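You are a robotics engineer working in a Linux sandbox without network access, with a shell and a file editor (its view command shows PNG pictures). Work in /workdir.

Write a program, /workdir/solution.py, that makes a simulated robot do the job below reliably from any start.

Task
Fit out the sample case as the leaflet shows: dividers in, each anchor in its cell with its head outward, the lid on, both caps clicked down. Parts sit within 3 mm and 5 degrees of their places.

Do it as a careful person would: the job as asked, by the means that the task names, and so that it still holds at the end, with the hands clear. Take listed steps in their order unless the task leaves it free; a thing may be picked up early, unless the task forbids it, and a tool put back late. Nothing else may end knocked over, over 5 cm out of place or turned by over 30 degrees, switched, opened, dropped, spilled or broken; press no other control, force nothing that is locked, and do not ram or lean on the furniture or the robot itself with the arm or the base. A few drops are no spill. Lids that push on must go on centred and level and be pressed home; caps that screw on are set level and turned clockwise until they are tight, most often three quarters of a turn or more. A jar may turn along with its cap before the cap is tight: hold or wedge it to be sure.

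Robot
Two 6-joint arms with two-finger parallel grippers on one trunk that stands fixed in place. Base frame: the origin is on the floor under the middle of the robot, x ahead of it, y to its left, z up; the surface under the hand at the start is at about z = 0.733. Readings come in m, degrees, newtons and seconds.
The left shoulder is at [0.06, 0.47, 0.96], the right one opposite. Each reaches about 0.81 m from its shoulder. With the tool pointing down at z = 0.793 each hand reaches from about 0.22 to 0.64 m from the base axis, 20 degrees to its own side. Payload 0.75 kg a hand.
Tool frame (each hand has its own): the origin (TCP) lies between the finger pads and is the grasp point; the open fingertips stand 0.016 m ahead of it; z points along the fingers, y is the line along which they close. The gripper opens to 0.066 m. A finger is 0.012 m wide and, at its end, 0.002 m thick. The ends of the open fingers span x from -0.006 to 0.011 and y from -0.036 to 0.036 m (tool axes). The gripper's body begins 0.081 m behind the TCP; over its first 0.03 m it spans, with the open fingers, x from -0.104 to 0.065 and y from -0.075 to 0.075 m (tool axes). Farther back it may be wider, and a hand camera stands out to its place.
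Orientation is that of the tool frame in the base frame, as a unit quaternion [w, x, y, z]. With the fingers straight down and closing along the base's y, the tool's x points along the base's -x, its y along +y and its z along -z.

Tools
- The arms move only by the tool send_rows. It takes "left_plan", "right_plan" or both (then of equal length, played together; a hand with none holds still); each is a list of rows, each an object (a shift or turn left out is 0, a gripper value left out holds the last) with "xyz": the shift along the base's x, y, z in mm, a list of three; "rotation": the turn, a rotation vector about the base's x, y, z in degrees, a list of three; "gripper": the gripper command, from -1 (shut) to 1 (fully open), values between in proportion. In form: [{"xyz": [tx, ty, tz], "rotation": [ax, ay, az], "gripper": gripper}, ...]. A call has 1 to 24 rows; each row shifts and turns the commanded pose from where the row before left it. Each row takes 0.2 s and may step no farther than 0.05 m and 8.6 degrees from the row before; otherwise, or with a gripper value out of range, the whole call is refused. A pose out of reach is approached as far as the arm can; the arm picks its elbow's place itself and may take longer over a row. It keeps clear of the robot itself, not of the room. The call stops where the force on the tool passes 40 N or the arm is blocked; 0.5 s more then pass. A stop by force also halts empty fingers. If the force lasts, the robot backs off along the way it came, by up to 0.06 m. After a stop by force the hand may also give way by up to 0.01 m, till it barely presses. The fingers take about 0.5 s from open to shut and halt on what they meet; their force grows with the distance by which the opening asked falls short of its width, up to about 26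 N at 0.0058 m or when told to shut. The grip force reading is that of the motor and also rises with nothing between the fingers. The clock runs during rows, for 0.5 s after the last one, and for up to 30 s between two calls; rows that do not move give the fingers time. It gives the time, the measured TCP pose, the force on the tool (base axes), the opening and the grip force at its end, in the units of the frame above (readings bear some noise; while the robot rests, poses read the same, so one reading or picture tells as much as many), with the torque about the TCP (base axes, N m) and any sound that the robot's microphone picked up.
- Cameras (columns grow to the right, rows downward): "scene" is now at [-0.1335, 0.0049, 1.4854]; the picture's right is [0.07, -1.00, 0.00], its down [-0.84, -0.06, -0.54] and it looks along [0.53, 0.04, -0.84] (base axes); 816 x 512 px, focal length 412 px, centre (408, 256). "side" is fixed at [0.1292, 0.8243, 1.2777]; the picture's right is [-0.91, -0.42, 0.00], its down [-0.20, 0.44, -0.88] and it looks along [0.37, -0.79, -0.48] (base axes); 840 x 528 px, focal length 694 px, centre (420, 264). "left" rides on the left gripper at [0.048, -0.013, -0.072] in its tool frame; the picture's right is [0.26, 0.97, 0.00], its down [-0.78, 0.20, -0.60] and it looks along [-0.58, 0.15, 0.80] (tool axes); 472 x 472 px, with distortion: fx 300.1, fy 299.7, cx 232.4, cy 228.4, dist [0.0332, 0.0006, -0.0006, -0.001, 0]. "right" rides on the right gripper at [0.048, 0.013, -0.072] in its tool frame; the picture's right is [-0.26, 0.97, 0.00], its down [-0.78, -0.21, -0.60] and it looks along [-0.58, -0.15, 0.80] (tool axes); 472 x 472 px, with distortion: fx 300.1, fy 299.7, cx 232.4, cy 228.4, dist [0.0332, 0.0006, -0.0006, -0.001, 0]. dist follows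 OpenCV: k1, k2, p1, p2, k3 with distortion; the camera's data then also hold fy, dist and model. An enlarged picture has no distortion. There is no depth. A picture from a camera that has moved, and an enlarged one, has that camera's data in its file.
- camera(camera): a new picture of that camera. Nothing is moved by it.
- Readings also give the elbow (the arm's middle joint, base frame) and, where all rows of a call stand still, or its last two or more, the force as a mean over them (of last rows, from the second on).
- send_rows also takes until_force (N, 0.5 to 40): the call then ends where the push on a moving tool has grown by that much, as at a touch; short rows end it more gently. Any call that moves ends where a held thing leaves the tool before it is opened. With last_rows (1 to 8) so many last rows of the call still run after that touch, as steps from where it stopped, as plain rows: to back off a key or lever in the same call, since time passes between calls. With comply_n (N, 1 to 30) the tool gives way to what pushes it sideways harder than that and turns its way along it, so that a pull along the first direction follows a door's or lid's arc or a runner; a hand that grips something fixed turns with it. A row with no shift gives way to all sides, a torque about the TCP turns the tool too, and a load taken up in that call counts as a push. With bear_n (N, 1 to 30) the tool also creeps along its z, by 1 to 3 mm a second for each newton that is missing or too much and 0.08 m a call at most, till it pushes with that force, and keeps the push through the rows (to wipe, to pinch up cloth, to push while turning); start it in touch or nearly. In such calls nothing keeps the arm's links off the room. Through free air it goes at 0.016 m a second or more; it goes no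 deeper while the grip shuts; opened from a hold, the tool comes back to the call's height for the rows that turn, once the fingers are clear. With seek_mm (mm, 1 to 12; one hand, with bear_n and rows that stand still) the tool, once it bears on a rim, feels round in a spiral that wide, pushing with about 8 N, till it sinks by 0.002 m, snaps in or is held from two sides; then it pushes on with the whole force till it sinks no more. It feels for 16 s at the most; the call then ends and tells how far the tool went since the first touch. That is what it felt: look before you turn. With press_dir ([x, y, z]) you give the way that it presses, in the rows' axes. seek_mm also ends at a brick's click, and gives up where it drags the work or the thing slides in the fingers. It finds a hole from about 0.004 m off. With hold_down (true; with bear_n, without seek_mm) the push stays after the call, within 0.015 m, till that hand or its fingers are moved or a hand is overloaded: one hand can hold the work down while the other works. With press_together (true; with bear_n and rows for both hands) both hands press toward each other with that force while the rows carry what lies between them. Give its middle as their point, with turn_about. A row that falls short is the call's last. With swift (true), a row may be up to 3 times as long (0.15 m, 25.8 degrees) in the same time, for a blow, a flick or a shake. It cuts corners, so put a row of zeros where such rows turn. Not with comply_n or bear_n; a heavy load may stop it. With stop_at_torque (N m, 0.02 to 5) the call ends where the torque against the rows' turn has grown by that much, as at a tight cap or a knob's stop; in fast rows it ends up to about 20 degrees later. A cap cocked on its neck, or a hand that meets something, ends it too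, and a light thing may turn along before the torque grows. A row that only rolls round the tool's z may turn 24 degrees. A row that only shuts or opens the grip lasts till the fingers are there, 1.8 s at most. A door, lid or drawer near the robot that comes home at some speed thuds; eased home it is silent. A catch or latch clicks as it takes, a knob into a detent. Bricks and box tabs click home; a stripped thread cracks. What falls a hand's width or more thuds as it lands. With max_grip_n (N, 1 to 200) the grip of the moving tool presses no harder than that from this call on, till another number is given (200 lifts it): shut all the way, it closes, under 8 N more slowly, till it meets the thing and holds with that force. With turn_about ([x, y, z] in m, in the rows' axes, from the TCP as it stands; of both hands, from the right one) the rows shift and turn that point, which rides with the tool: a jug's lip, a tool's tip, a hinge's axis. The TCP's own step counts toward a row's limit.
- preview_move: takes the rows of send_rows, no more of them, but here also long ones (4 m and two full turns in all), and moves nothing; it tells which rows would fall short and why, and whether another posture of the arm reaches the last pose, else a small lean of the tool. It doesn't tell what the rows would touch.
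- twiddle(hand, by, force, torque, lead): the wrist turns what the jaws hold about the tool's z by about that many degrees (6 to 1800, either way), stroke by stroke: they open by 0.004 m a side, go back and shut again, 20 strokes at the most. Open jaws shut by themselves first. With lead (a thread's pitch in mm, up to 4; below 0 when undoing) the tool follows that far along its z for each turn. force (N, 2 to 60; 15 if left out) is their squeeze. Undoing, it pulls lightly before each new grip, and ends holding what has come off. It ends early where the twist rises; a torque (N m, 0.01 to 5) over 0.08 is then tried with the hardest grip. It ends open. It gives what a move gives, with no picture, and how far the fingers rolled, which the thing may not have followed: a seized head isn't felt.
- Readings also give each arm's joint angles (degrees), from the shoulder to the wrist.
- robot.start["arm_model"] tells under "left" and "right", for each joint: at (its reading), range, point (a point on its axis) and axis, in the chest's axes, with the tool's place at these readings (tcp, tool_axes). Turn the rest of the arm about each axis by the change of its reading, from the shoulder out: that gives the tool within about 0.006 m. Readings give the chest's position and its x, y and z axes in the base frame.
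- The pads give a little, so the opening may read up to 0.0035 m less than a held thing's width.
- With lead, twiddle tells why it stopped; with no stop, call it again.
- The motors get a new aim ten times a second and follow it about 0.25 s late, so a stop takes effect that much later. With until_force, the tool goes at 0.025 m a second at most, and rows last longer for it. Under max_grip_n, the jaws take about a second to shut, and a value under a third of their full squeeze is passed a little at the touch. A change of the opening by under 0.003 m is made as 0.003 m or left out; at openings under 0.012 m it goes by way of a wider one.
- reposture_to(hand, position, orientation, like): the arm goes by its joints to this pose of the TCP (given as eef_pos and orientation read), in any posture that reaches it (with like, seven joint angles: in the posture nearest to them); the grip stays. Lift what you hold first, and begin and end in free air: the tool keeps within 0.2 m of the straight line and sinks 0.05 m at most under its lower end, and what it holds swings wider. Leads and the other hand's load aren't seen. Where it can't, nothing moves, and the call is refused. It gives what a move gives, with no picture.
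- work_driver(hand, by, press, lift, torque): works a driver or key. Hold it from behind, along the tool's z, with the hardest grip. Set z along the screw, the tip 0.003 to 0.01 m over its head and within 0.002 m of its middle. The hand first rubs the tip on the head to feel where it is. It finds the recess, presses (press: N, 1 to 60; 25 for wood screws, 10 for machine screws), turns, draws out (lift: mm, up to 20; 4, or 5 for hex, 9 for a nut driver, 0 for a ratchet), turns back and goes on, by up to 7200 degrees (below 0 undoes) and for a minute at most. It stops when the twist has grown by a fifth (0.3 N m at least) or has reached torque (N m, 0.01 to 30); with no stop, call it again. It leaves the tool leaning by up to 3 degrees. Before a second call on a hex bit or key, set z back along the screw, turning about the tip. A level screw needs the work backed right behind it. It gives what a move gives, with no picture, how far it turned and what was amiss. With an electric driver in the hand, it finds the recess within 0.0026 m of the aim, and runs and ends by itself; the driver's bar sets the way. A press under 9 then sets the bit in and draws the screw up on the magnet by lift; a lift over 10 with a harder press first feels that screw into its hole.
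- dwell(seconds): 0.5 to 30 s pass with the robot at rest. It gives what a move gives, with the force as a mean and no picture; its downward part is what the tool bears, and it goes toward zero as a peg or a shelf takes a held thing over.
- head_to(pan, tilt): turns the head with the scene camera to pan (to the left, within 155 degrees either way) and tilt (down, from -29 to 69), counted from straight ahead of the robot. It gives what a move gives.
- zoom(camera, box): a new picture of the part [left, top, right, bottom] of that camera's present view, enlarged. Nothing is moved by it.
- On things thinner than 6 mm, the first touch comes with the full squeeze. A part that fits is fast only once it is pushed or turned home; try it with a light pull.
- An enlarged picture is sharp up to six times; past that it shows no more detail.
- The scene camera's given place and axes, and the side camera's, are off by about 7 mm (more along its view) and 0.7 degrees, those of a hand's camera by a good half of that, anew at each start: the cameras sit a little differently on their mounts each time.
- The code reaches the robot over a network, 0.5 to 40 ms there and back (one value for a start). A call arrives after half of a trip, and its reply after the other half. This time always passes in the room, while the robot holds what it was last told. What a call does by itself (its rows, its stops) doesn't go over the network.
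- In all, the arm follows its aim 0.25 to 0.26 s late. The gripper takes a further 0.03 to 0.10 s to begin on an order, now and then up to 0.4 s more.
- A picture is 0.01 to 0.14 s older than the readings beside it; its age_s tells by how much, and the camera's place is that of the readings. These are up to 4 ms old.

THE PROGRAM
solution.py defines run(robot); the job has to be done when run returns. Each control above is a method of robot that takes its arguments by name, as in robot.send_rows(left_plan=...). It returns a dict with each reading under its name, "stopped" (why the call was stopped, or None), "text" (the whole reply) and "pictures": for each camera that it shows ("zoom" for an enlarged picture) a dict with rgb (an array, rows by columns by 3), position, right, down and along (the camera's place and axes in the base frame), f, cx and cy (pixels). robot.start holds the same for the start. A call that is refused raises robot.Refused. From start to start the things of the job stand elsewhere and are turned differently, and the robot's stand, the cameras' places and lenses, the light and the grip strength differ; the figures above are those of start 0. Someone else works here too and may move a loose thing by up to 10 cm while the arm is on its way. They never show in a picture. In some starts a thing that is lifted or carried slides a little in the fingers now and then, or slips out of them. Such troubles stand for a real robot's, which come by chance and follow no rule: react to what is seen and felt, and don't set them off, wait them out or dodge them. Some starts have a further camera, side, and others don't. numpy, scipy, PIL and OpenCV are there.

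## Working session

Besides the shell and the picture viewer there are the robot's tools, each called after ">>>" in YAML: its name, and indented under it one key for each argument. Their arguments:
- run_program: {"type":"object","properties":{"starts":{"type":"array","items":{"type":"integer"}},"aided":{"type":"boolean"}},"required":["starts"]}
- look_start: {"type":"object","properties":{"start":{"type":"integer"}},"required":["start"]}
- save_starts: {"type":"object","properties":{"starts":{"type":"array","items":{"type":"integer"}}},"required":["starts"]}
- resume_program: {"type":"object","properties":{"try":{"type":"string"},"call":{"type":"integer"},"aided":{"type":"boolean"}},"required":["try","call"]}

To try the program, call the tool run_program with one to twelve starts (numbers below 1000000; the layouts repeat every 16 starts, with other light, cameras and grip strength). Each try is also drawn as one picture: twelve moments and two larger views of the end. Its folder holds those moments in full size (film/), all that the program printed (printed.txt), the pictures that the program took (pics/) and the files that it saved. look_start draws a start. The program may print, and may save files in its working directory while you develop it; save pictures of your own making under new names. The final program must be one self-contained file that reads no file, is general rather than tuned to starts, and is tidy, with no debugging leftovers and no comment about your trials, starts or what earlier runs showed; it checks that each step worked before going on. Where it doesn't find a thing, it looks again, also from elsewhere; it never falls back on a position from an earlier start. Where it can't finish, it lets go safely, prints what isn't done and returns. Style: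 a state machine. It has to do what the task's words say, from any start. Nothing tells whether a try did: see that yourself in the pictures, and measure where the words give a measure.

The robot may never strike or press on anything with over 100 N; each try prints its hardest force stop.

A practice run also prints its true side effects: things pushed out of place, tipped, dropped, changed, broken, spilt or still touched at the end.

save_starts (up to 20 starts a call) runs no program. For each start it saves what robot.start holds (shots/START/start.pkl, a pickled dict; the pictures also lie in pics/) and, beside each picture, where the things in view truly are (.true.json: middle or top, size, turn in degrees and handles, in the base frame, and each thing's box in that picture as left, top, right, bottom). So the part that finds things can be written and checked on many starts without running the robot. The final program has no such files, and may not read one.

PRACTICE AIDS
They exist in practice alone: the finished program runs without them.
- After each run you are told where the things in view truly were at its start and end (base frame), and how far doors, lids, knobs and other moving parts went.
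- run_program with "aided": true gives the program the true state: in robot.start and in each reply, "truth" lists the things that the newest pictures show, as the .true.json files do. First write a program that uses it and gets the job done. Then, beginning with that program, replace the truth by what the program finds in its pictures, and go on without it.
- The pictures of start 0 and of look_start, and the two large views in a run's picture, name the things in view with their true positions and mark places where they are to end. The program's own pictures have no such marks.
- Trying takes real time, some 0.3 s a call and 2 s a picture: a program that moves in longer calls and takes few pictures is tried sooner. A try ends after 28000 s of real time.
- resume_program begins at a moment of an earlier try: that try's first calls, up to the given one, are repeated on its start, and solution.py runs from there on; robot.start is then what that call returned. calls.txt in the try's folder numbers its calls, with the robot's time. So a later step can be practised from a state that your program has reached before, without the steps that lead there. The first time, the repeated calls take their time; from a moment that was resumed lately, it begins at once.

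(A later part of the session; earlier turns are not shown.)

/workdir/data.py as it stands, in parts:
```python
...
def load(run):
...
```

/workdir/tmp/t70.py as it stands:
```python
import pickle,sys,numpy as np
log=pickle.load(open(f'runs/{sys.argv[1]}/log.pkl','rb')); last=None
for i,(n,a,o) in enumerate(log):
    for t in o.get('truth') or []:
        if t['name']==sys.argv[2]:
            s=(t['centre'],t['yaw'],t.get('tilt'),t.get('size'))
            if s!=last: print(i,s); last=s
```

```bash
cd /workdir && ls && wc -l src/*.py && ./py tmp/t70.py 058_start183 "gold countersunk anchor" | tail -40
```

```text
build.sh
core.py
data.py
dev.py
ed.py
ev.sh
explib.py
fin.py
kin.py
looks.py
mkres.py
mock.py
mont.py
moves.py
pics
pics.py
plot.py
py
replay.py
runs
seated.py
shots
solution.py
src
stack.py
start0
stills.py
tmp
viz.py
   145 src/10_head.py
   218 src/20_models.py
   313 src/30_vision.py
   113 src/40_overview.py
   130 src/50_chain.py
   284 src/60_arm.py
   284 src/70_parts.py
   323 src/80_bench.py
   260 src/85_plans.py
   242 src/88_work.py
   253 src/90_job.py
  2565 total
0 ([0.556, 0.351, 0.734], 73.0, 87, [0.024, 0.024, 0.098])
711 ([0.557, 0.35, 0.734], 76.0, 87, [0.024, 0.024, 0.098])
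712 ([0.555, 0.351, 0.755], 86.0, 87, [0.024, 0.024, 0.098])
713 ([0.551, 0.352, 0.821], 97.0, 87, [0.024, 0.024, 0.098])
714 ([0.465, 0.088, 0.825], -44.0, 88, [0.024, 0.024, 0.098])
715 ([0.431, -0.012, 0.826], -105.0, 88, [0.024, 0.024, 0.098])
719 ([0.43, -0.011, 0.782], -84.0, 87, [0.024, 0.024, 0.098])
723 ([0.43, -0.013, 0.777], -80.0, 86, [0.024, 0.024, 0.098])
724 ([0.43, -0.013, 0.776], -81.0, 86, [0.024, 0.024, 0.098])
731 ([0.429, -0.012, 0.758], -78.0, 86, [0.024, 0.024, 0.098])
732 ([0.429, -0.013, 0.757], -75.0, 86, [0.024, 0.024, 0.098])
733 ([0.428, -0.014, 0.757], -72.0, 86, [0.024, 0.024, 0.098])
734 ([0.427, -0.013, 0.755], -78.0, 86, [0.024, 0.024, 0.098])
738 ([0.426, -0.013, 0.755], -80.0, 86, [0.024, 0.024, 0.098])
739 ([0.427, -0.012, 0.753], -81.0, 86, [0.024, 0.024, 0.098])
740 ([0.428, -0.015, 0.756], -86.0, 86, [0.024, 0.024, 0.098])
741 ([0.429, -0.013, 0.755], -81.0, 86, [0.024, 0.024, 0.098])
745 ([0.43, -0.012, 0.755], -80.0, 86, [0.024, 0.024, 0.098])
746 ([0.429, -0.011, 0.755], -87.0, 87, [0.024, 0.024, 0.098])
747 ([0.429, -0.011, 0.755], -83.0, 87, [0.024, 0.024, 0.098])
748 ([0.428, -0.011, 0.755], -86.0, 87, [0.024, 0.024, 0.098])
752 ([0.428, -0.011, 0.753], -83.0, 86, [0.024, 0.024, 0.098])
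753 ([0.43, -0.013, 0.756], -77.0, 86, [0.024, 0.024, 0.098])
754 ([0.428, -0.012, 0.755], -85.0, 86, [0.024, 0.024, 0.098])
758 ([0.428, -0.012, 0.74], -85.0, 87, [0.024, 0.024, 0.098])
794 ([0.425, -0.012, 0.74], -6.0, 87, [0.024, 0.024, 0.098])
855 ([0.425, -0.012, 0.741], -7.0, 87, [0.024, 0.024, 0.098])
987 ([0.425, -0.012, 0.741], -6.0, 87, [0.024, 0.024, 0.098])
1044 ([0.428, -0.012, 0.74], -84.0, 87, [0.024, 0.024, 0.098])
1045 ([0.428, -0.012, 0.74], -85.0, 87, [0.024, 0.024, 0.098])
1048 ([0.428, -0.012, 0.74], -84.0, 87, [0.024, 0.024, 0.098])
1167 ([0.428, -0.012, 0.741], -84.0, 87, [0.024, 0.024, 0.098])
1217 ([0.428, -0.015, 0.741], -9.0, 87, [0.024, 0.024, 0.098])
```

```bash
cd /workdir && cat src/90_job.py
```

```text
# ------------------------------------------------------------------------------------------------ job

TRIES = 8  # for each step with each part
TOLERANCE = 3.0  # how far a part may end from its place
CENTRED = 2.0  # how far an anchor may lie from the middle of its cell without being rolled back

# Poses for the left hand, mirrored for the right one: x, y, z, the camera's side and the lean in degrees.
CALIBRATION_VIEWS = [(480, 380, 150, 90, 20), (380, 200, 140, 180, 10), (400, 120, 140, -120, 10)]
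SEARCH_VIEWS = [(330, 400, 150, 0, 0), (330, 240, 150, 0, 0), (330, 70, 150, 0, 0), (480, 150, 170, 100, 20),
                (520, 380, 190, 180, 15), (450, 330, 190, -90, 10)]


def hand_poses(arm, views):
    return [shift(x, arm.sign * y, z) @ downward(arm.sign * yaw * DEG, lean * DEG) for x, y, z, yaw, lean in views]


class Stuck(Exception):
    """A step has been tried too often."""


class Job:
    """The state machine. Each state is a method that does its step and gives the next state, or None at the end."""

    def __init__(self, robot):
        self.link = Link(robot)
        self.arms = [Arm(self.link, side) for side in ("left", "right")]
        self.bench = Bench(self.link, self.arms)
        self.planner = Planner(self.bench)
        self.worker = Worker(self.bench, self.planner)
        self.part, self.tries, self.clicked = self.bench.case, collections.Counter(), set()
        self.checked = {}  # the anchors' offsets, as last seen without the lid

    def run(self):
        state = self.get_ready
        while state:
            try:
                state = state()
            except Setback as setback:
                print(f"Setback: {setback}.")
                state = self.recover
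            except Stuck as stuck:
                print(f"Giving up: {stuck}.")
                state = self.give_up

    def attempt(self, step, limit=TRIES):
        self.tries[step, self.part] += 1
        if self.tries[step, self.part] > limit:
            raise Stuck(f"could not {step} the {self.part.name}")

    @contextlib.contextmanager
    def listening(self):
        """Notes whether the cap at hand clicks home meanwhile, and stays there."""
        clicks = self.link.clicks
        try:
            yield
        finally:
            if isinstance(self.part, Cap) and self.link.clicks > clicks:
                self.clicked.add(self.part)

    def held(self):
        return [arm.held for arm in self.arms if arm.held]

    def undone(self):
        return [part for part in self.bench.kit
                if not (part in self.clicked if isinstance(part, Cap) else part.seated())]

    def to_do(self):
        """What can still be done, in order. Once a cap has clicked, the lid stays on; a cap that balks comes last."""
        return sorted((part for part in self.undone() if isinstance(part, Cap) or not self.clicked),
                      key=lambda part: self.tries["click down", part] // 2)

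    def offsets(self):
        """How far the anchors lie from their places. What shows through the lid counts only if several have moved."""
        seen = {anchor: anchor.off_centre() for anchor in self.bench.anchors if anchor.seated()}
        shifted = [anchor for anchor in seen if norm(seen[anchor] - self.checked.get(anchor, 0)) > 2]
        return self.checked if self.bench.lid.in_case() and len(shifted) < 2 else seen

    def strays(self, limit):
        """The anchors that lie farther than that from their places. With each try, less is asked of one."""
        def worth_a_try(along, across, tries):
            asked = np.clip(CENTRED + tries / 5, limit, TOLERANCE)
            return tries < TRIES and max(-along, abs(across)) > 1.5 and np.hypot(along, across) > asked

        return [anchor for anchor, offset in self.offsets().items()
                if worth_a_try(*offset, self.tries["centre", anchor])]

    def get_ready(self):
        for arm in self.arms:
            arm.go(arm.park_pose(), gap=FULL_GAP)
        return self.survey

    def survey(self):
        for arm in self.arms:
            self.worker.park(arm)
        self.bench.survey()
        if not all(arm.calibrated for arm in self.arms):
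            return self.calibrate
        unseen = [part for part in (self.bench.case, *self.bench.kit) if not part.known() and not isinstance(part, Cap)]
        if unseen and not (self.bench.case.found and self.tries["find", unseen[0]]):
            self.part = unseen[0]
            return self.search
        return self.place_case

    def calibrate(self):
        """Shows each hand's camera the table from a few poses, which tells how the arm truly moves."""
        for arm in (arm for arm in self.arms if not arm.calibrated):
            views = []
            for pose in hand_poses(arm, CALIBRATION_VIEWS[::-1]):
                self.worker.travel(arm, pose, 30)
                views.append(arm.view())
            arm.find_camera(views)
            for pose in hand_poses(arm, CALIBRATION_VIEWS + SEARCH_VIEWS[3:]):
                self.worker.travel(arm, pose)
                with contextlib.suppress(Setback):
                    self.bench.look(arm)
                arm.calibrated = len(arm.calibration.sightings) >= len(CALIBRATION_VIEWS)
                if arm.calibrated:
                    break
            else:
                raise Setback(f"the {arm.side} camera does not see what it should")
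        return self.survey

    def search(self):
        """Looks for a part with the hands' cameras, into the corners that the head's camera can't see.

        After a search in vain, a little less of the part has to show.
        """
        self.attempt("find", 4)
        if self.part.parent is self.bench.case and self.bench.case.found:
            self.worker.inspect()
        for arm in self.planner.free_arms():
            for pose in hand_poses(arm, SEARCH_VIEWS):
                if not self.part.known():
                    self.worker.travel(arm, pose, FULL_GAP)
                    self.bench.search(arm)
        if self.part.known():
            return self.place_case
        self.part.proof -= 0.07
        return self.survey

    def place_case(self):
        """Slides the case to where both arms reach all of it, after clearing its way."""
        if self.tries["slide", self.bench.case] >= TRIES or all(anchor.seated() for anchor in self.bench.anchors):
            return self.choose
        way, in_the_way = self.planner.case_way()
        if len(way) == 1:
            return self.choose
        in_the_way = list(dict.fromkeys(self.held() + in_the_way))
        self.part = in_the_way[0] if in_the_way else self.bench.case
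        if in_the_way:
            self.attempt("set aside")
            self.worker.set_aside(self.planner.aside_plan(self.part, way))
            return self.place_case if len(in_the_way) > 1 else self.survey
        self.attempt("slide")
        self.worker.slide_case(self.planner.case_plan(way))
        return self.survey

    def choose(self):
        """Picks the next step of the leaflet, or what has to be put away for it."""
        if not self.to_do():
            return self.finish
        self.part, lid = self.to_do()[0], self.bench.lid
        if lid.in_case() and not self.clicked and self.strays(TOLERANCE) and self.tries["put away", lid] < 2:
            self.part = self.strays(TOLERANCE)[0]
        covers = [part for part in (*self.bench.caps, lid) if part.in_case() and not isinstance(self.part, Cap)]
        spare = [part for part in self.held() + covers if part.known() and part is not self.part]
        if spare:
            self.part = spare[0]
            return self.put_away
        if not self.part.known():
            return self.search
        if isinstance(self.part, Anchor) and not self.bench.label_seen:
            raise Setback("the case's label is not in sight")
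        if self.part is lid and not lid.in_case() and not self.held():
            return self.check_anchors
        return self.click if self.part.seated() else self.fit_part

    def put_away(self):
        self.attempt("put away", 4)
        self.worker.set_aside(self.planner.aside_plan(self.part, [self.bench.case.pose]))
        return self.choose

    def fit_part(self):
        """Puts a part into its seat, or else to a spot from which that can be done."""
        plan = self.planner.seat_plan(self.part)
        if plan and (plan.arm.plan or plan).final:
            self.attempt("seat")
            with self.listening():
                self.worker.seat(plan)
        else:
            self.attempt("set aside")
            self.worker.set_aside(self.planner.aside_plan(self.part, [self.bench.case.pose]))
        if self.part is self.bench.lid and self.part.seated():
            self.worker.inspect()
        return self.choose

    def check_anchors(self):
        """Looks at everything that the lid will cover."""
        self.worker.inspect()
        if self.undone()[0] is not self.bench.lid:
            return self.survey
        self.checked = self.offsets()
        return self.centre_anchors if self.strays(CENTRED) else self.fit_part

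    def centre_anchors(self):
        """Mends the greater part of each stray's offset; where rolling has not helped, pushing gets its turn."""
        for anchor in self.strays(CENTRED):
            self.part, (along, across) = anchor, anchor.off_centre()
            self.attempt("centre")
            if -along > (abs(across) if self.tries["centre", anchor] % 2 else 1.2):
                self.worker.push_outward(self.planner.touch_plan(anchor, anchor.touches(anchor.washer - 6, 8)))
            else:
                self.worker.roll_to_centre(self.planner.touch_plan(anchor, anchor.touches(anchor.waist, 3.5)))
        return self.choose

    def click(self):
        self.attempt("click down", 4)
        with self.listening():
            self.worker.click_down(self.planner.touch_plan(self.part, self.part.touches()))
        if self.part not in self.clicked:
            self.worker.inspect()
        return self.choose

    def finish(self):
        self.worker.inspect()
        for arm in self.arms:
            self.worker.park(arm)
        return self.report

    def recover(self):
        self.attempt("get past the setbacks with", 2 * TRIES)
        for arm in self.arms:
            self.worker.withdraw(arm)
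        return self.survey

    def give_up(self):
        for arm in self.arms:
            with contextlib.suppress(Setback):
                self.worker.withdraw(arm)
                if arm.held:
                    self.worker.put_down(arm)
                self.worker.park(arm)
        return self.report

    def report(self):
        faults = [part.name for part in self.undone()]
        faults += [f"{anchor.name} (off its place)" for anchor, offset in self.offsets().items()
                   if norm(offset) > TOLERANCE]
        print(f"Not done: {', '.join(faults)}." if faults else "The case is fitted out and closed.")


def run(robot):
    Job(robot).run()
```

```bash
cd /workdir && cat src/88_work.py
```

```text
# ------------------------------------------------------------------------------------------- handling

FINGERTIPS = np.array([[5.4, -10, FINGERTIP], [5.4, 10, FINGERTIP]])
ROLLING_RATIO = 1.7  # the way of a fingertip on an anchor's sleeve for each mm that the anchor rolls


class Worker:
    """Carries out plans, and looks before and after each step."""

    def __init__(self, bench, planner):
        self.bench, self.planner, self.arms = bench, planner, bench.arms

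    def park(self, arm):
        if norm(difference(arm.park_pose(), arm.hand.pose)[:3]) > 70:
            arm.go(*self.planner.route(arm, arm.park_pose()), gap=None if arm.held else FULL_GAP, pace=32)

    def travel(self, arm, goal, gap=None, land=True):
        """Takes a hand through free air to a pose, or only to above it, with the other arm out of the way."""
        for other in self.arms:
            if other is not arm:
                self.park(other)
        goal = arm.within_reach(goal)
        up, *across = self.planner.route(arm, goal)
        arm.go(up)
        arm.go(*across, *[goal] * land, gap=gap)

    def inspect(self):
        arm, pose = self.planner.viewpoint()
        self.travel(arm, pose, FULL_GAP)
        self.bench.inspect(closely=True)

    def line_up(self, arm, part, goal, points, tolerance):
        """Looks and moves by turns until points of the hand's frame are where goal() wants them."""
        for attempt in range(7):
            self.bench.look(arm, part)
            if arm.is_at(goal(), points(), np.array(tolerance) * (1 + attempt / 8)):
                return
            if arm.chain.strain(goal()) > 1.5:
                raise Setback(f"the {arm.side} arm can't take the pose for the {part.name}")
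            arm.settle(goal(), points(), np.array(tolerance) * 0.8)
        raise Setback(f"the {arm.side} hand does not come to rest at the {part.name}")

    def close_in(self, plan, height, tolerance):
        """Lines an empty hand up at a height over its grasp."""
        self.line_up(plan.arm, plan.part, lambda: raised(plan.part.hand_at(plan.grasp), height),
                     lambda: FINGERTIPS, tolerance)

    def approach(self, plan):
        self.travel(plan.arm, raised(plan.part.hand_at(plan.grasp), 32), plan.grasp.gap)
        self.close_in(plan, 24, (2.5, 12))

    def grip(self, plan):
        arm, part = plan.arm, plan.part
        with self.planner.trying(plan):
            self.approach(plan)
            arm.settle(part.hand_at(plan.grasp), FINGERTIPS, (1.0, 0.8))
            self.close_in(plan, 0, (1.3, 1.0))
            if plan.final and not part.suits(arm.hand.pose):
                raise Setback(f"the {part.name} has rolled on")
            arm.set_gap(0)
            if not arm.feels(plan.grasp.width):
                raise Setback(f"the {arm.side} hand has not got hold of the {part.name}")

    def carry(self, plan, height):
        """Takes a part, unless the hand has it already, and brings it to a height over its target."""
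        if not plan.arm.held:
            self.grip(plan)
            plan.arm.hold(plan)
            plan.arm.rise(25)
        plan.arm.plan = plan
        self.travel(plan.arm, self.aim(plan, height), land=False)
        if not plan.arm.feels(plan.grasp.width):
            raise Setback(f"the {plan.part.name} has slipped out of the {plan.arm.side} hand")
        self.bench.look(plan.arm, plan.part)
        plan.arm.go(plan.arm.within_reach(self.aim(plan, height)), pace=16)

    def aim(self, plan, height):
        """The pose of the hand in which the part that it holds is at a height over its target."""
        target = self.bench.case.world() @ plan.target if plan.final else plan.target
        return raised(plan.part.hand_for(target, plan.arm.hand.pose, plan.final), height)

    def hover(self, plan, height, tolerance):
        arm, part = plan.arm, plan.part
        self.line_up(arm, part, lambda: self.aim(plan, height),
                     lambda: apply(inverse(arm.hand.pose) @ part.world(), part.ends()), tolerance)

    def miss(self, plan):
        """How far the ends of a held part are from their places in its seat."""
        ends = plan.part.ends()
        return apply(plan.part.world(), ends) - apply(self.bench.case.world() @ plan.target, ends)

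    def sink(self, plan, *heights):
        """Lowers the held part gently, and looks how far its higher end is then over its seat."""
        plan.arm.go(*[self.aim(plan, height) for height in heights], pace=2.5, free=False)
        self.bench.look(plan.arm, plan.part)
        return self.miss(plan)[:, 2].max()

    def thread(self, plan):
        """Lowers the held part into its grooves or onto its pins. Where it catches, it is lifted and tried again."""
        arm, entry, drop = plan.arm, plan.part.entry, plan.part.drop
        for _ in range(8):
            self.hover(plan, entry + 4, (1.3, 2.5))
            if self.sink(plan, entry + 2, entry - 5) < entry - 0.9 and self.sink(plan, entry + drop - 11) < entry - 4:
                if self.sink(plan, drop - 1) > drop + 1.5:
                    arm.press(5)
                    self.bench.look(arm, plan.part)
                if self.miss(plan)[:, 2].max() < 6.5:
                    return
            arm.go(raised(arm.hand.pose, 7), pace=4, free=False)
        raise Setback(f"the {plan.part.name} does not go in")

    def let_go(self, plan, gap):
        """Opens the hand, takes the part to lie at its target, and rises."""
        arm, part = plan.arm, plan.part
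        arm.set_gap(gap)
        arm.plan, part.pose, part.parent = None, plan.target, self.bench.case if plan.final else None
        arm.rise(30)

    def set_aside(self, plan):
        self.carry(plan, 16)
        self.hover(plan, 12, (6, 10))
        plan.arm.go(self.aim(plan, -1), pace=5, free=False)
        self.let_go(plan, plan.grasp.gap)
        self.bench.look(plan.arm, plan.part)

    def seat(self, plan):
        arm, part = plan.arm, plan.part
        self.carry(plan, part.entry + 12)
        if isinstance(part, Anchor):
            self.hover(plan, part.entry + 6, (2, 12))
            if not part.suits(arm.hand.pose, LEEWAY):
                raise Setback(f"the {part.name} lies askew in the {arm.side} hand")
            self.hover(plan, part.drop * (1 + abs(plan.grasp.pose[2, 0])), (0.9, 1.2))
        else:
            self.thread(plan)
        self.let_go(plan, arm.gap + part.slack)
        self.bench.look(arm, part)

    @contextlib.contextmanager
    def touching(self, plan, offset):
        """Poises the fingertips over an anchor, shifted by offset(), and afterwards lifts them so that it stays."""
        arm, anchor = plan.arm, plan.part

        def poised():
            joints = arm.chain.solve(shift(*offset()) @ anchor.hand_at(plan.grasp))
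            return arm.chain.forward(arm.dipped(joints, -6))[0]

        self.approach(plan)
        self.line_up(arm, anchor, poised, lambda: FINGERTIPS, (1.2, 1.2))
        yield
        arm.ease_off()
        arm.rise(20)
        self.bench.look(arm, anchor)

    def roll_to_centre(self, plan):
        """Rolls an anchor to the middle of its cell with the fingertips."""
        def way():
            return -self.bench.case.world()[:3, 1] * plan.part.off_centre()[1]

        with self.touching(plan, lambda: -way() * (ROLLING_RATIO - 1) / 2):
            for depth in (9.5, 2.5, 2.5):
                plan.arm.stroke(depth, way() * ROLLING_RATIO + unit(way()))
                self.bench.look(plan.arm, plan.part)
                if norm(way()) < 1.6:
                    break

    def push_outward(self, plan):
        """Pushes an anchor along its cell by the washer, bit by bit, and harder while it does not yield."""
        arm, anchor = plan.arm, plan.part
        outward, length = unit(anchor.world()[:3, 0] * [1, 1, 0]), 3.5
        with self.touching(plan, lambda: -outward * 4):
            for count in range(9):
                before = anchor.off_centre()[0]
                arm.stroke(1 if count else 8, outward * length)
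                self.bench.look(arm, anchor)
                if anchor.off_centre()[0] > -1:
                    break
                if count > 1 and anchor.off_centre()[0] < before + 0.3:
                    length += 0.7
            arm.stroke(1, -outward * (length - 0.5))

    def click_down(self, plan):
        """Presses on a cap with the shut fingertips, harder each time, until it clicks or an anchor is jolted."""
        arm, cap, clicks = plan.arm, plan.part, plan.arm.link.clicks
        self.approach(plan)
        self.close_in(plan, 6, (1.2, 2))
        places = [anchor.off_centre() for anchor in self.bench.anchors]
        arm.go(raised(cap.hand_at(plan.grasp), -2), pace=2.5, free=False)
        for force in (22, 29):
            arm.press(force)
            if arm.link.clicks > clicks:
                break
            self.bench.inspect()
            if any(norm(anchor.off_centre() - place) > 2.5 for anchor, place in zip(self.bench.anchors, places)):
                break
        arm.rise(30)
        self.bench.look(arm, cap)

    def slide_case(self, plan):
        arm, case = plan.arm, plan.part
        self.grip(plan)
        hold, lag = inverse(case.world()) @ arm.hand.pose, np.zeros(6)
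        for pose in plan.target[1:] + plan.target[-1:]:
            aim, before = moved(pose, lag), arm.hand.pose
            arm.go(aim @ hold, pace=6, free=False)
            case.pose = flat(arm.hand.pose @ inverse(before) @ case.pose)
            self.bench.follow(case, self.bench.close_up(case.corners(35)))
            lag = difference(aim, case.pose)
            if np.abs(lag / spread(25, 25, 1, 1, 1, 8)).max() > 1:
                break
        arm.go(arm.hand.pose, free=False)
        arm.set_gap(plan.grasp.gap)
        arm.rise(45)
        self.bench.look(arm, case)

    def withdraw(self, arm):
        """Frees a hand after a setback and lifts it. It keeps what it holds, unless that is in its seat already."""
        plan = arm.plan
        if plan and not arm.feels(plan.grasp.width):
            plan.part.place(plan.part.world())
            plan.part.found, arm.plan = False, None
        elif plan and plan.final and np.all(np.abs(self.miss(plan)) < [4, 4, 6]):
            self.let_go(plan, arm.gap + plan.part.slack)
        if not arm.held and arm.pinches():
            arm.set_gap(arm.gap + 5)
        if arm.hand.pose[2, 3] < 90:
            arm.rise(35)
            arm.drive.gain = FIRST_GAIN

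    def put_down(self, arm):
        """Lays what a hand still holds on a free spot of the table, or else on what is right under it."""
        part = arm.held
        plan = next(self.planner.plans(part, self.planner.free_places(part, []), False), None)
        if plan:
            with contextlib.suppress(Setback):
                self.travel(arm, self.aim(plan, 16))
        with contextlib.suppress(Setback):
            for height in np.linspace(part.corners()[:, 2].min(), 0, 8):
                arm.settle(raised(arm.hand.pose, height - part.corners()[:, 2].min()), FINGERTIPS, (4, 2))
        self.let_go(arm.plan._replace(target=part.world(), final=False), arm.gap + 10)
```

```bash
cd /workdir && cat tmp/t56.py | head -40; sed -n 1165,1230p runs/058_start183/calls.txt | cut -c1-220
```

```text
import pickle,sys,numpy as np
sys.path.insert(0,'/workdir')
from core import *
np.set_printoptions(precision=1,suppress=True,linewidth=200)
def tpose(t): return shift(*np.array(t['centre']) * 1000) @ turn(z=t['yaw'] * DEG)
log=pickle.load(open(f'runs/{sys.argv[1]}/log.pkl','rb')); last=None; side=sys.argv[4]
for i in range(int(sys.argv[2]),int(sys.argv[3])):
    o=log[i][2]; T={t['name']:t for t in o.get('truth') or []}
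    if 'wooden sample case' not in T or log[i][0]!='send_rows': continue
    c=T['wooden sample case']
    s=(c['centre'],c['yaw'],c.get('tilt'),c['foot_top_z'],[np.array(T[n+' anchor']['centre'][:2])*1000 for n in ('gold eye','silver eye','silver hook','silver countersunk') if n+' anchor' in T])
    print(i,len(log[i][1].get(side+'_plan',[])),np.array(o[side+'_eef_pos'])*1000,o[side+'_force'],o.get('heard'),*(s if str(s)!=last else ())); last=str(s)
1165 1617.3 s zoom
1166 1617.4 s zoom
1167 1621.2 s send_rows
1168 1623.2 s send_rows
1169 1623.2 s zoom
1170 1623.2 s zoom
1171 1623.3 s zoom
1172 1631.5 s send_rows
1173 1632.5 s send_rows
1174 1633.8 s send_rows
1175 1638.1 s send_rows
1176 1638.1 s zoom
1177 1638.3 s zoom
1178 1639.3 s zoom
1179 1647.1 s send_rows
1180 1651.8 s send_rows
1181 1651.8 s zoom
1182 1651.8 s zoom
1183 1654.4 s send_rows
1184 1655.7 s send_rows
1185 1657.0 s send_rows
1186 1657.0 s zoom
1187 1657.1 s zoom
1188 1658.6 s send_rows
1189 1659.9 s send_rows
1190 1661.3 s send_rows
1191 1662.6 s send_rows
1192 1662.6 s zoom
1193 1662.6 s zoom
1194 1664.2 s send_rows
1195 1665.5 s send_rows
1196 1665.5 s zoom
1197 1665.5 s zoom
1198 1666.8 s send_rows
1199 1668.7 s send_rows
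1200 1670.5 s send_rows
1201 1673.8 s send_rows
1202 1673.8 s zoom
1203 1673.8 s zoom
1204 1674.0 s zoom
1205 1677.8 s send_rows
1206 1677.8 s zoom
1207 1677.9 s zoom
1208 1678.0 s zoom
1209 1681.6 s send_rows
1210 1681.6 s zoom
1211 1681.6 s zoom
1212 1681.7 s zoom
1213 1686.0 s send_rows
1214 1686.0 s zoom
1215 1686.0 s zoom
1216 1686.2 s zoom
1217 1689.7 s send_rows
1218 1689.7 s zoom
1219 1689.7 s zoom
1220 1689.8 s zoom
1221 1693.3 s send_rows
1222 1693.3 s zoom
1223 1693.3 s zoom
1224 1693.5 s zoom
1225 1696.7 s send_rows
1226 1698.6 s send_rows
1227 1698.6 s zoom
1228 1698.6 s zoom
1229 1698.7 s zoom
1230 1702.6 s send_rows
```

```bash
cd /workdir && cat > tmp/t82.py <<'E'
import pickle,sys,numpy as np
np.set_printoptions(precision=1,suppress=True,linewidth=220)
log=pickle.load(open(f'runs/{sys.argv[1]}/log.pkl','rb')); last={}
for i in range(int(sys.argv[2]),int(sys.argv[3])):
    o=log[i][2]; T={t['name']:t for t in o.get('truth') or []}
    ch=[]
    for n,t in T.items():
        if 'anchor' in n or 'case' in n:
            s=(tuple(np.round(np.array(t['centre'])*1000).astype(int).tolist()),t['yaw'],t.get('tilt'))
            if n in last and last[n]!=s: ch.append((n.replace(' anchor','').replace('wooden sample ',''),)+s)
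            last[n]=s
    if log[i][0]=='send_rows':
        side='left' if 'left_plan' in log[i][1] else 'right'
        print(i,side[0],len(log[i][1].get(side+'_plan',[])),np.array(o[side+'_eef_pos'])*1000,o[side+'_force'],o.get('heard'),{k:v for k,v in log[i][1].items() if 'plan' not in k},ch)
    elif ch: print(i,log[i][0],ch)
E
./py tmp/t82.py 058_start183 1196 1235; grep -n "cap" runs/058_start183/printed.txt | head -30 | cut -c1-200
```

```text
1198 l 2 [338.7 463.2 746.4] [5.1, -1.0, 0.2] None {} []
1199 l 7 [339.5 463.9 772.8] [-1.7, -0.5, -5.9] None {} []
1200 l 6 [341.2 466.3 841.8] [-0.7, 0.3, -6.3] None {} []
1201 l 14 [346.9 167.9 838.6] [-4.6, 8.1, 2.0] None {} []
1205 l 5 [348.6 165.2 807.7] [2.0, -0.5, 3.2] None {} []
1209 l 5 [347.5 164.3 800.1] [-7.3, 7.1, 2.3] None {} []
1213 l 8 [347.7 164.1 790.7] [-0.1, -1.5, 4.0] None {} []
1217 l 4 [347.5 164.1 789.6] [-6.2, 6.9, 2.0] None {} [('gold countersunk', (428, -15, 741), -9.0, 87), ('gold stud', (393, -16, 741), -81.0, 86), ('gold hook', (321, -21, 742), -174.0, 85), ('gold eye', (286, -26, 742), -92.0, 85), ('silver countersunk', (418, 99, 741), 109.0, 87), ('silver stud', (383, 96, 741), 180.0, 86), ('silver dome', (346, 91, 741), 127.0, 86), ('silver eye', (275, 85, 742), 101.0, 85)]
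1221 l 4 [347.3 163.9 788.8] [-6.0, 6.2, 2.2] None {} []
1225 l 2 [346.7 163.6 788.4] [-6.5, 6.2, 2.1] None {} [('gold stud', (393, -16, 741), -80.0, 86)]
1226 l 7 [347.5 163.6 818.9] [0.8, -0.2, -5.7] None {} []
1230 l 4 [347.2 164.1 819. ] [-2.7, 1.4, -2.0] None {} []
1231 l 14 [348.5 162.7 831. ] [5.7, -5.5, -4.4] None {} []
93: 153  256 ASIDE first cap left [320.  41.   9.] [-0.  0.] [340. 460.   0.] roll 0
96: 158  268 look l first cap 0.95 0.98 0.00 1.00 1.00 0.00 dh [ 0.3  0.7  0.1 -0.3  0.3  0.1]
98: 161  271 look l first cap 0.97 0.99 0.00 0.91 0.00 0.00 dh [-0.  -0.   0.8  0.   0.2 -0.1]
103: 167  280 look l first cap 0.98 0.93 0.00 1.00 1.00 0.00 dh [ 0.7 -0.1 -0.8 -0.2  0.1  0.1] grip [ 0.   0.1  0.3  0.  -2.2  0. ]
105: 170  282 look l first cap 1.00 0.94 0.00 1.00 1.00 0.00 dh [-0.2  0.1 -0.1 -0.1  0.   0. ] grip [-0.1  0.1  0.8  0.  -2.9  0. ]
109: 175  288 look l first cap 0.96 0.93 0.00 1.00 1.00 0.00 dh [-0.  -0.2  0.4 -0.1  0.1 -0.1]
110: 175  288 LAID first cap [-0.3 -0.2 -0.   0.  -0.  -0. ]
662: 997 1319 INSPECT x [ 0.9 -0.4 -0.6  0.2 -0.   0.  -0.1 -0.5  0.2 -0.1] y [-1.2 -1.2  2.2 -0.5  2.9 -0.2  0.2  0.5 -0.8  0.2] not seated ['lid', 'first cap', 'second cap']
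695:1058 1424 INSPECT x [ 0.9 -0.4 -0.8  0.3  0.   0.  -0.1 -0.6  0.1 -0.1] y [-1.1 -0.9 -3.  -0.5  0.5 -0.1 -0.2  0.6 -0.9  0. ] not seated ['lid', 'first cap', 'second cap']
715:1094 1494 INSPECT x [ 1.  -0.4 -0.8  0.2 -0.   0.  -0.2 -0.5  0.1 -0.2] y [-1.1 -0.8  2.6 -0.5  0.6 -0.1 -0.2  0.6 -0.8  0. ] not seated ['lid', 'first cap', 'second cap']
732:1125 1558 INSPECT x [ 1.  -0.4 -1.   0.3 -0.   0.1 -0.2 -0.5  0.  -0.2] y [-1.  -0.6  0.3 -0.5  0.6 -0.1 -0.1  0.6 -0.8  0. ] not seated ['lid', 'first cap', 'second cap']
771:1178 1638 INSPECT x [ 0.8 -0.5 -1.   0.2  0.1  0.1 -0.2 -0.5  0.2 -0.1] y [-0.9 -0.5  0.4 -0.3  0.7  0.  -0.1  0.7 -0.7  0.2] not seated ['first cap', 'second cap'] [-0.8  0.2  0.  -0.8  0.6 -0. ]
773:1178 1638 SEAT first cap left [-0. -0.] roll -0
776:1182 1652 look l first cap 1.00 1.00 0.00 1.00 1.00 0.00 dh [-0.4  0.   1.1 -0.   0.1  0. ]
780:1187 1657 look l first cap 0.92 1.00 0.00 0.92 1.00 0.00 dh [-0.3 -0.5  1.2 -0.   0.   0. ]
785:1193 1663 look l first cap 0.91 1.00 0.00 0.91 1.00 0.00 dh [-0.1 -0.2  0.7 -0.   0.   0. ]
788:1197 1666 look l first cap 0.92 1.00 0.00 0.92 1.00 0.00 dh [-0.2  0.   0.2  0.   0.  -0. ]
793:1204 1674 look l first cap 0.92 0.86 0.83 0.88 0.93 1.00 dh [ 0.3 -0.2 -1.3  0.2  0.2  0. ] grip [ 0.7  0.1 -1.2  0.  -0.1 -0. ]
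795:1208 1678 look l first cap 0.89 0.87 0.83 0.92 0.85 1.00 dh [ 0.2  0.3 -0.3  0.1  0.  -0. ] grip [ 0.7  0.1 -1.1  0.1 -0.7 -0. ]
797:1212 1682 look l first cap 0.89 0.87 0.83 0.95 1.00 1.00 dh [ 0.1  0.   0.2  0.1 -0.   0. ] grip [ 0.8  0.1 -1.1  0.2 -1.4 -0. ]
799:1216 1686 look l first cap 0.89 0.87 0.83 0.97 1.00 1.00 dh [-0.2  0.1  0.  -0.   0.  -0.1] grip [ 0.7  0.1 -0.8  0.2 -1.8 -0. ]
802:1220 1690 look l first cap 0.94 0.88 0.82 0.95 1.00 1.00 dh [ 0.3 -0.2 -0.5  0.  -0.1 -0. ] grip [ 0.9  0.2 -1.3  0.2 -2.1 -0. ]
805:1224 1693 look l first cap 0.96 0.87 0.83 0.97 1.00 1.00 dh [ 0.1  0.3  0.1 -0.  -0.1 -0. ] grip [ 0.9  0.2 -1.1  0.3 -2.3 -0. ]
809:1229 1699 look l first cap 0.94 0.87 0.81 0.94 0.97 0.66 dh [-0.4 -0.3  0.1 -0.1 -0.1  0.1]
810:1229 1699 SEATED first cap [ 0.  -0.9  0.   0.  -0.9  0. ] true None roll 0
813:1234 1706 look l first cap 0.88 0.87 0.82 0.80 0.97 0.57 dh [ 0.3 -0.2 -0.2  0.1  0.3 -0.2]
814:1237 1706 look l first cap 0.89 0.87 0.83 0.81 0.89 0.57 dh [ 0.2 -0.1 -0.2  0.1  0.1 -0. ]
819:1244 1717 look l first cap 0.88 0.86 0.84 0.54 0.97 0.67 dh [-0.1  0.3  0.3  0.   0.   0. ]
824:1251 1725 look l first cap 0.86 0.87 0.83 0.49 1.00 0.65 dh [-0.1  0.2  0.1  0.1  0.  -0.1]
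829:1259 1736 look l first cap 0.86 0.87 0.83 0.71 0.95 1.00 dh [ 0.2 -0.4 -0.4  0.  -0.   0.1]
```

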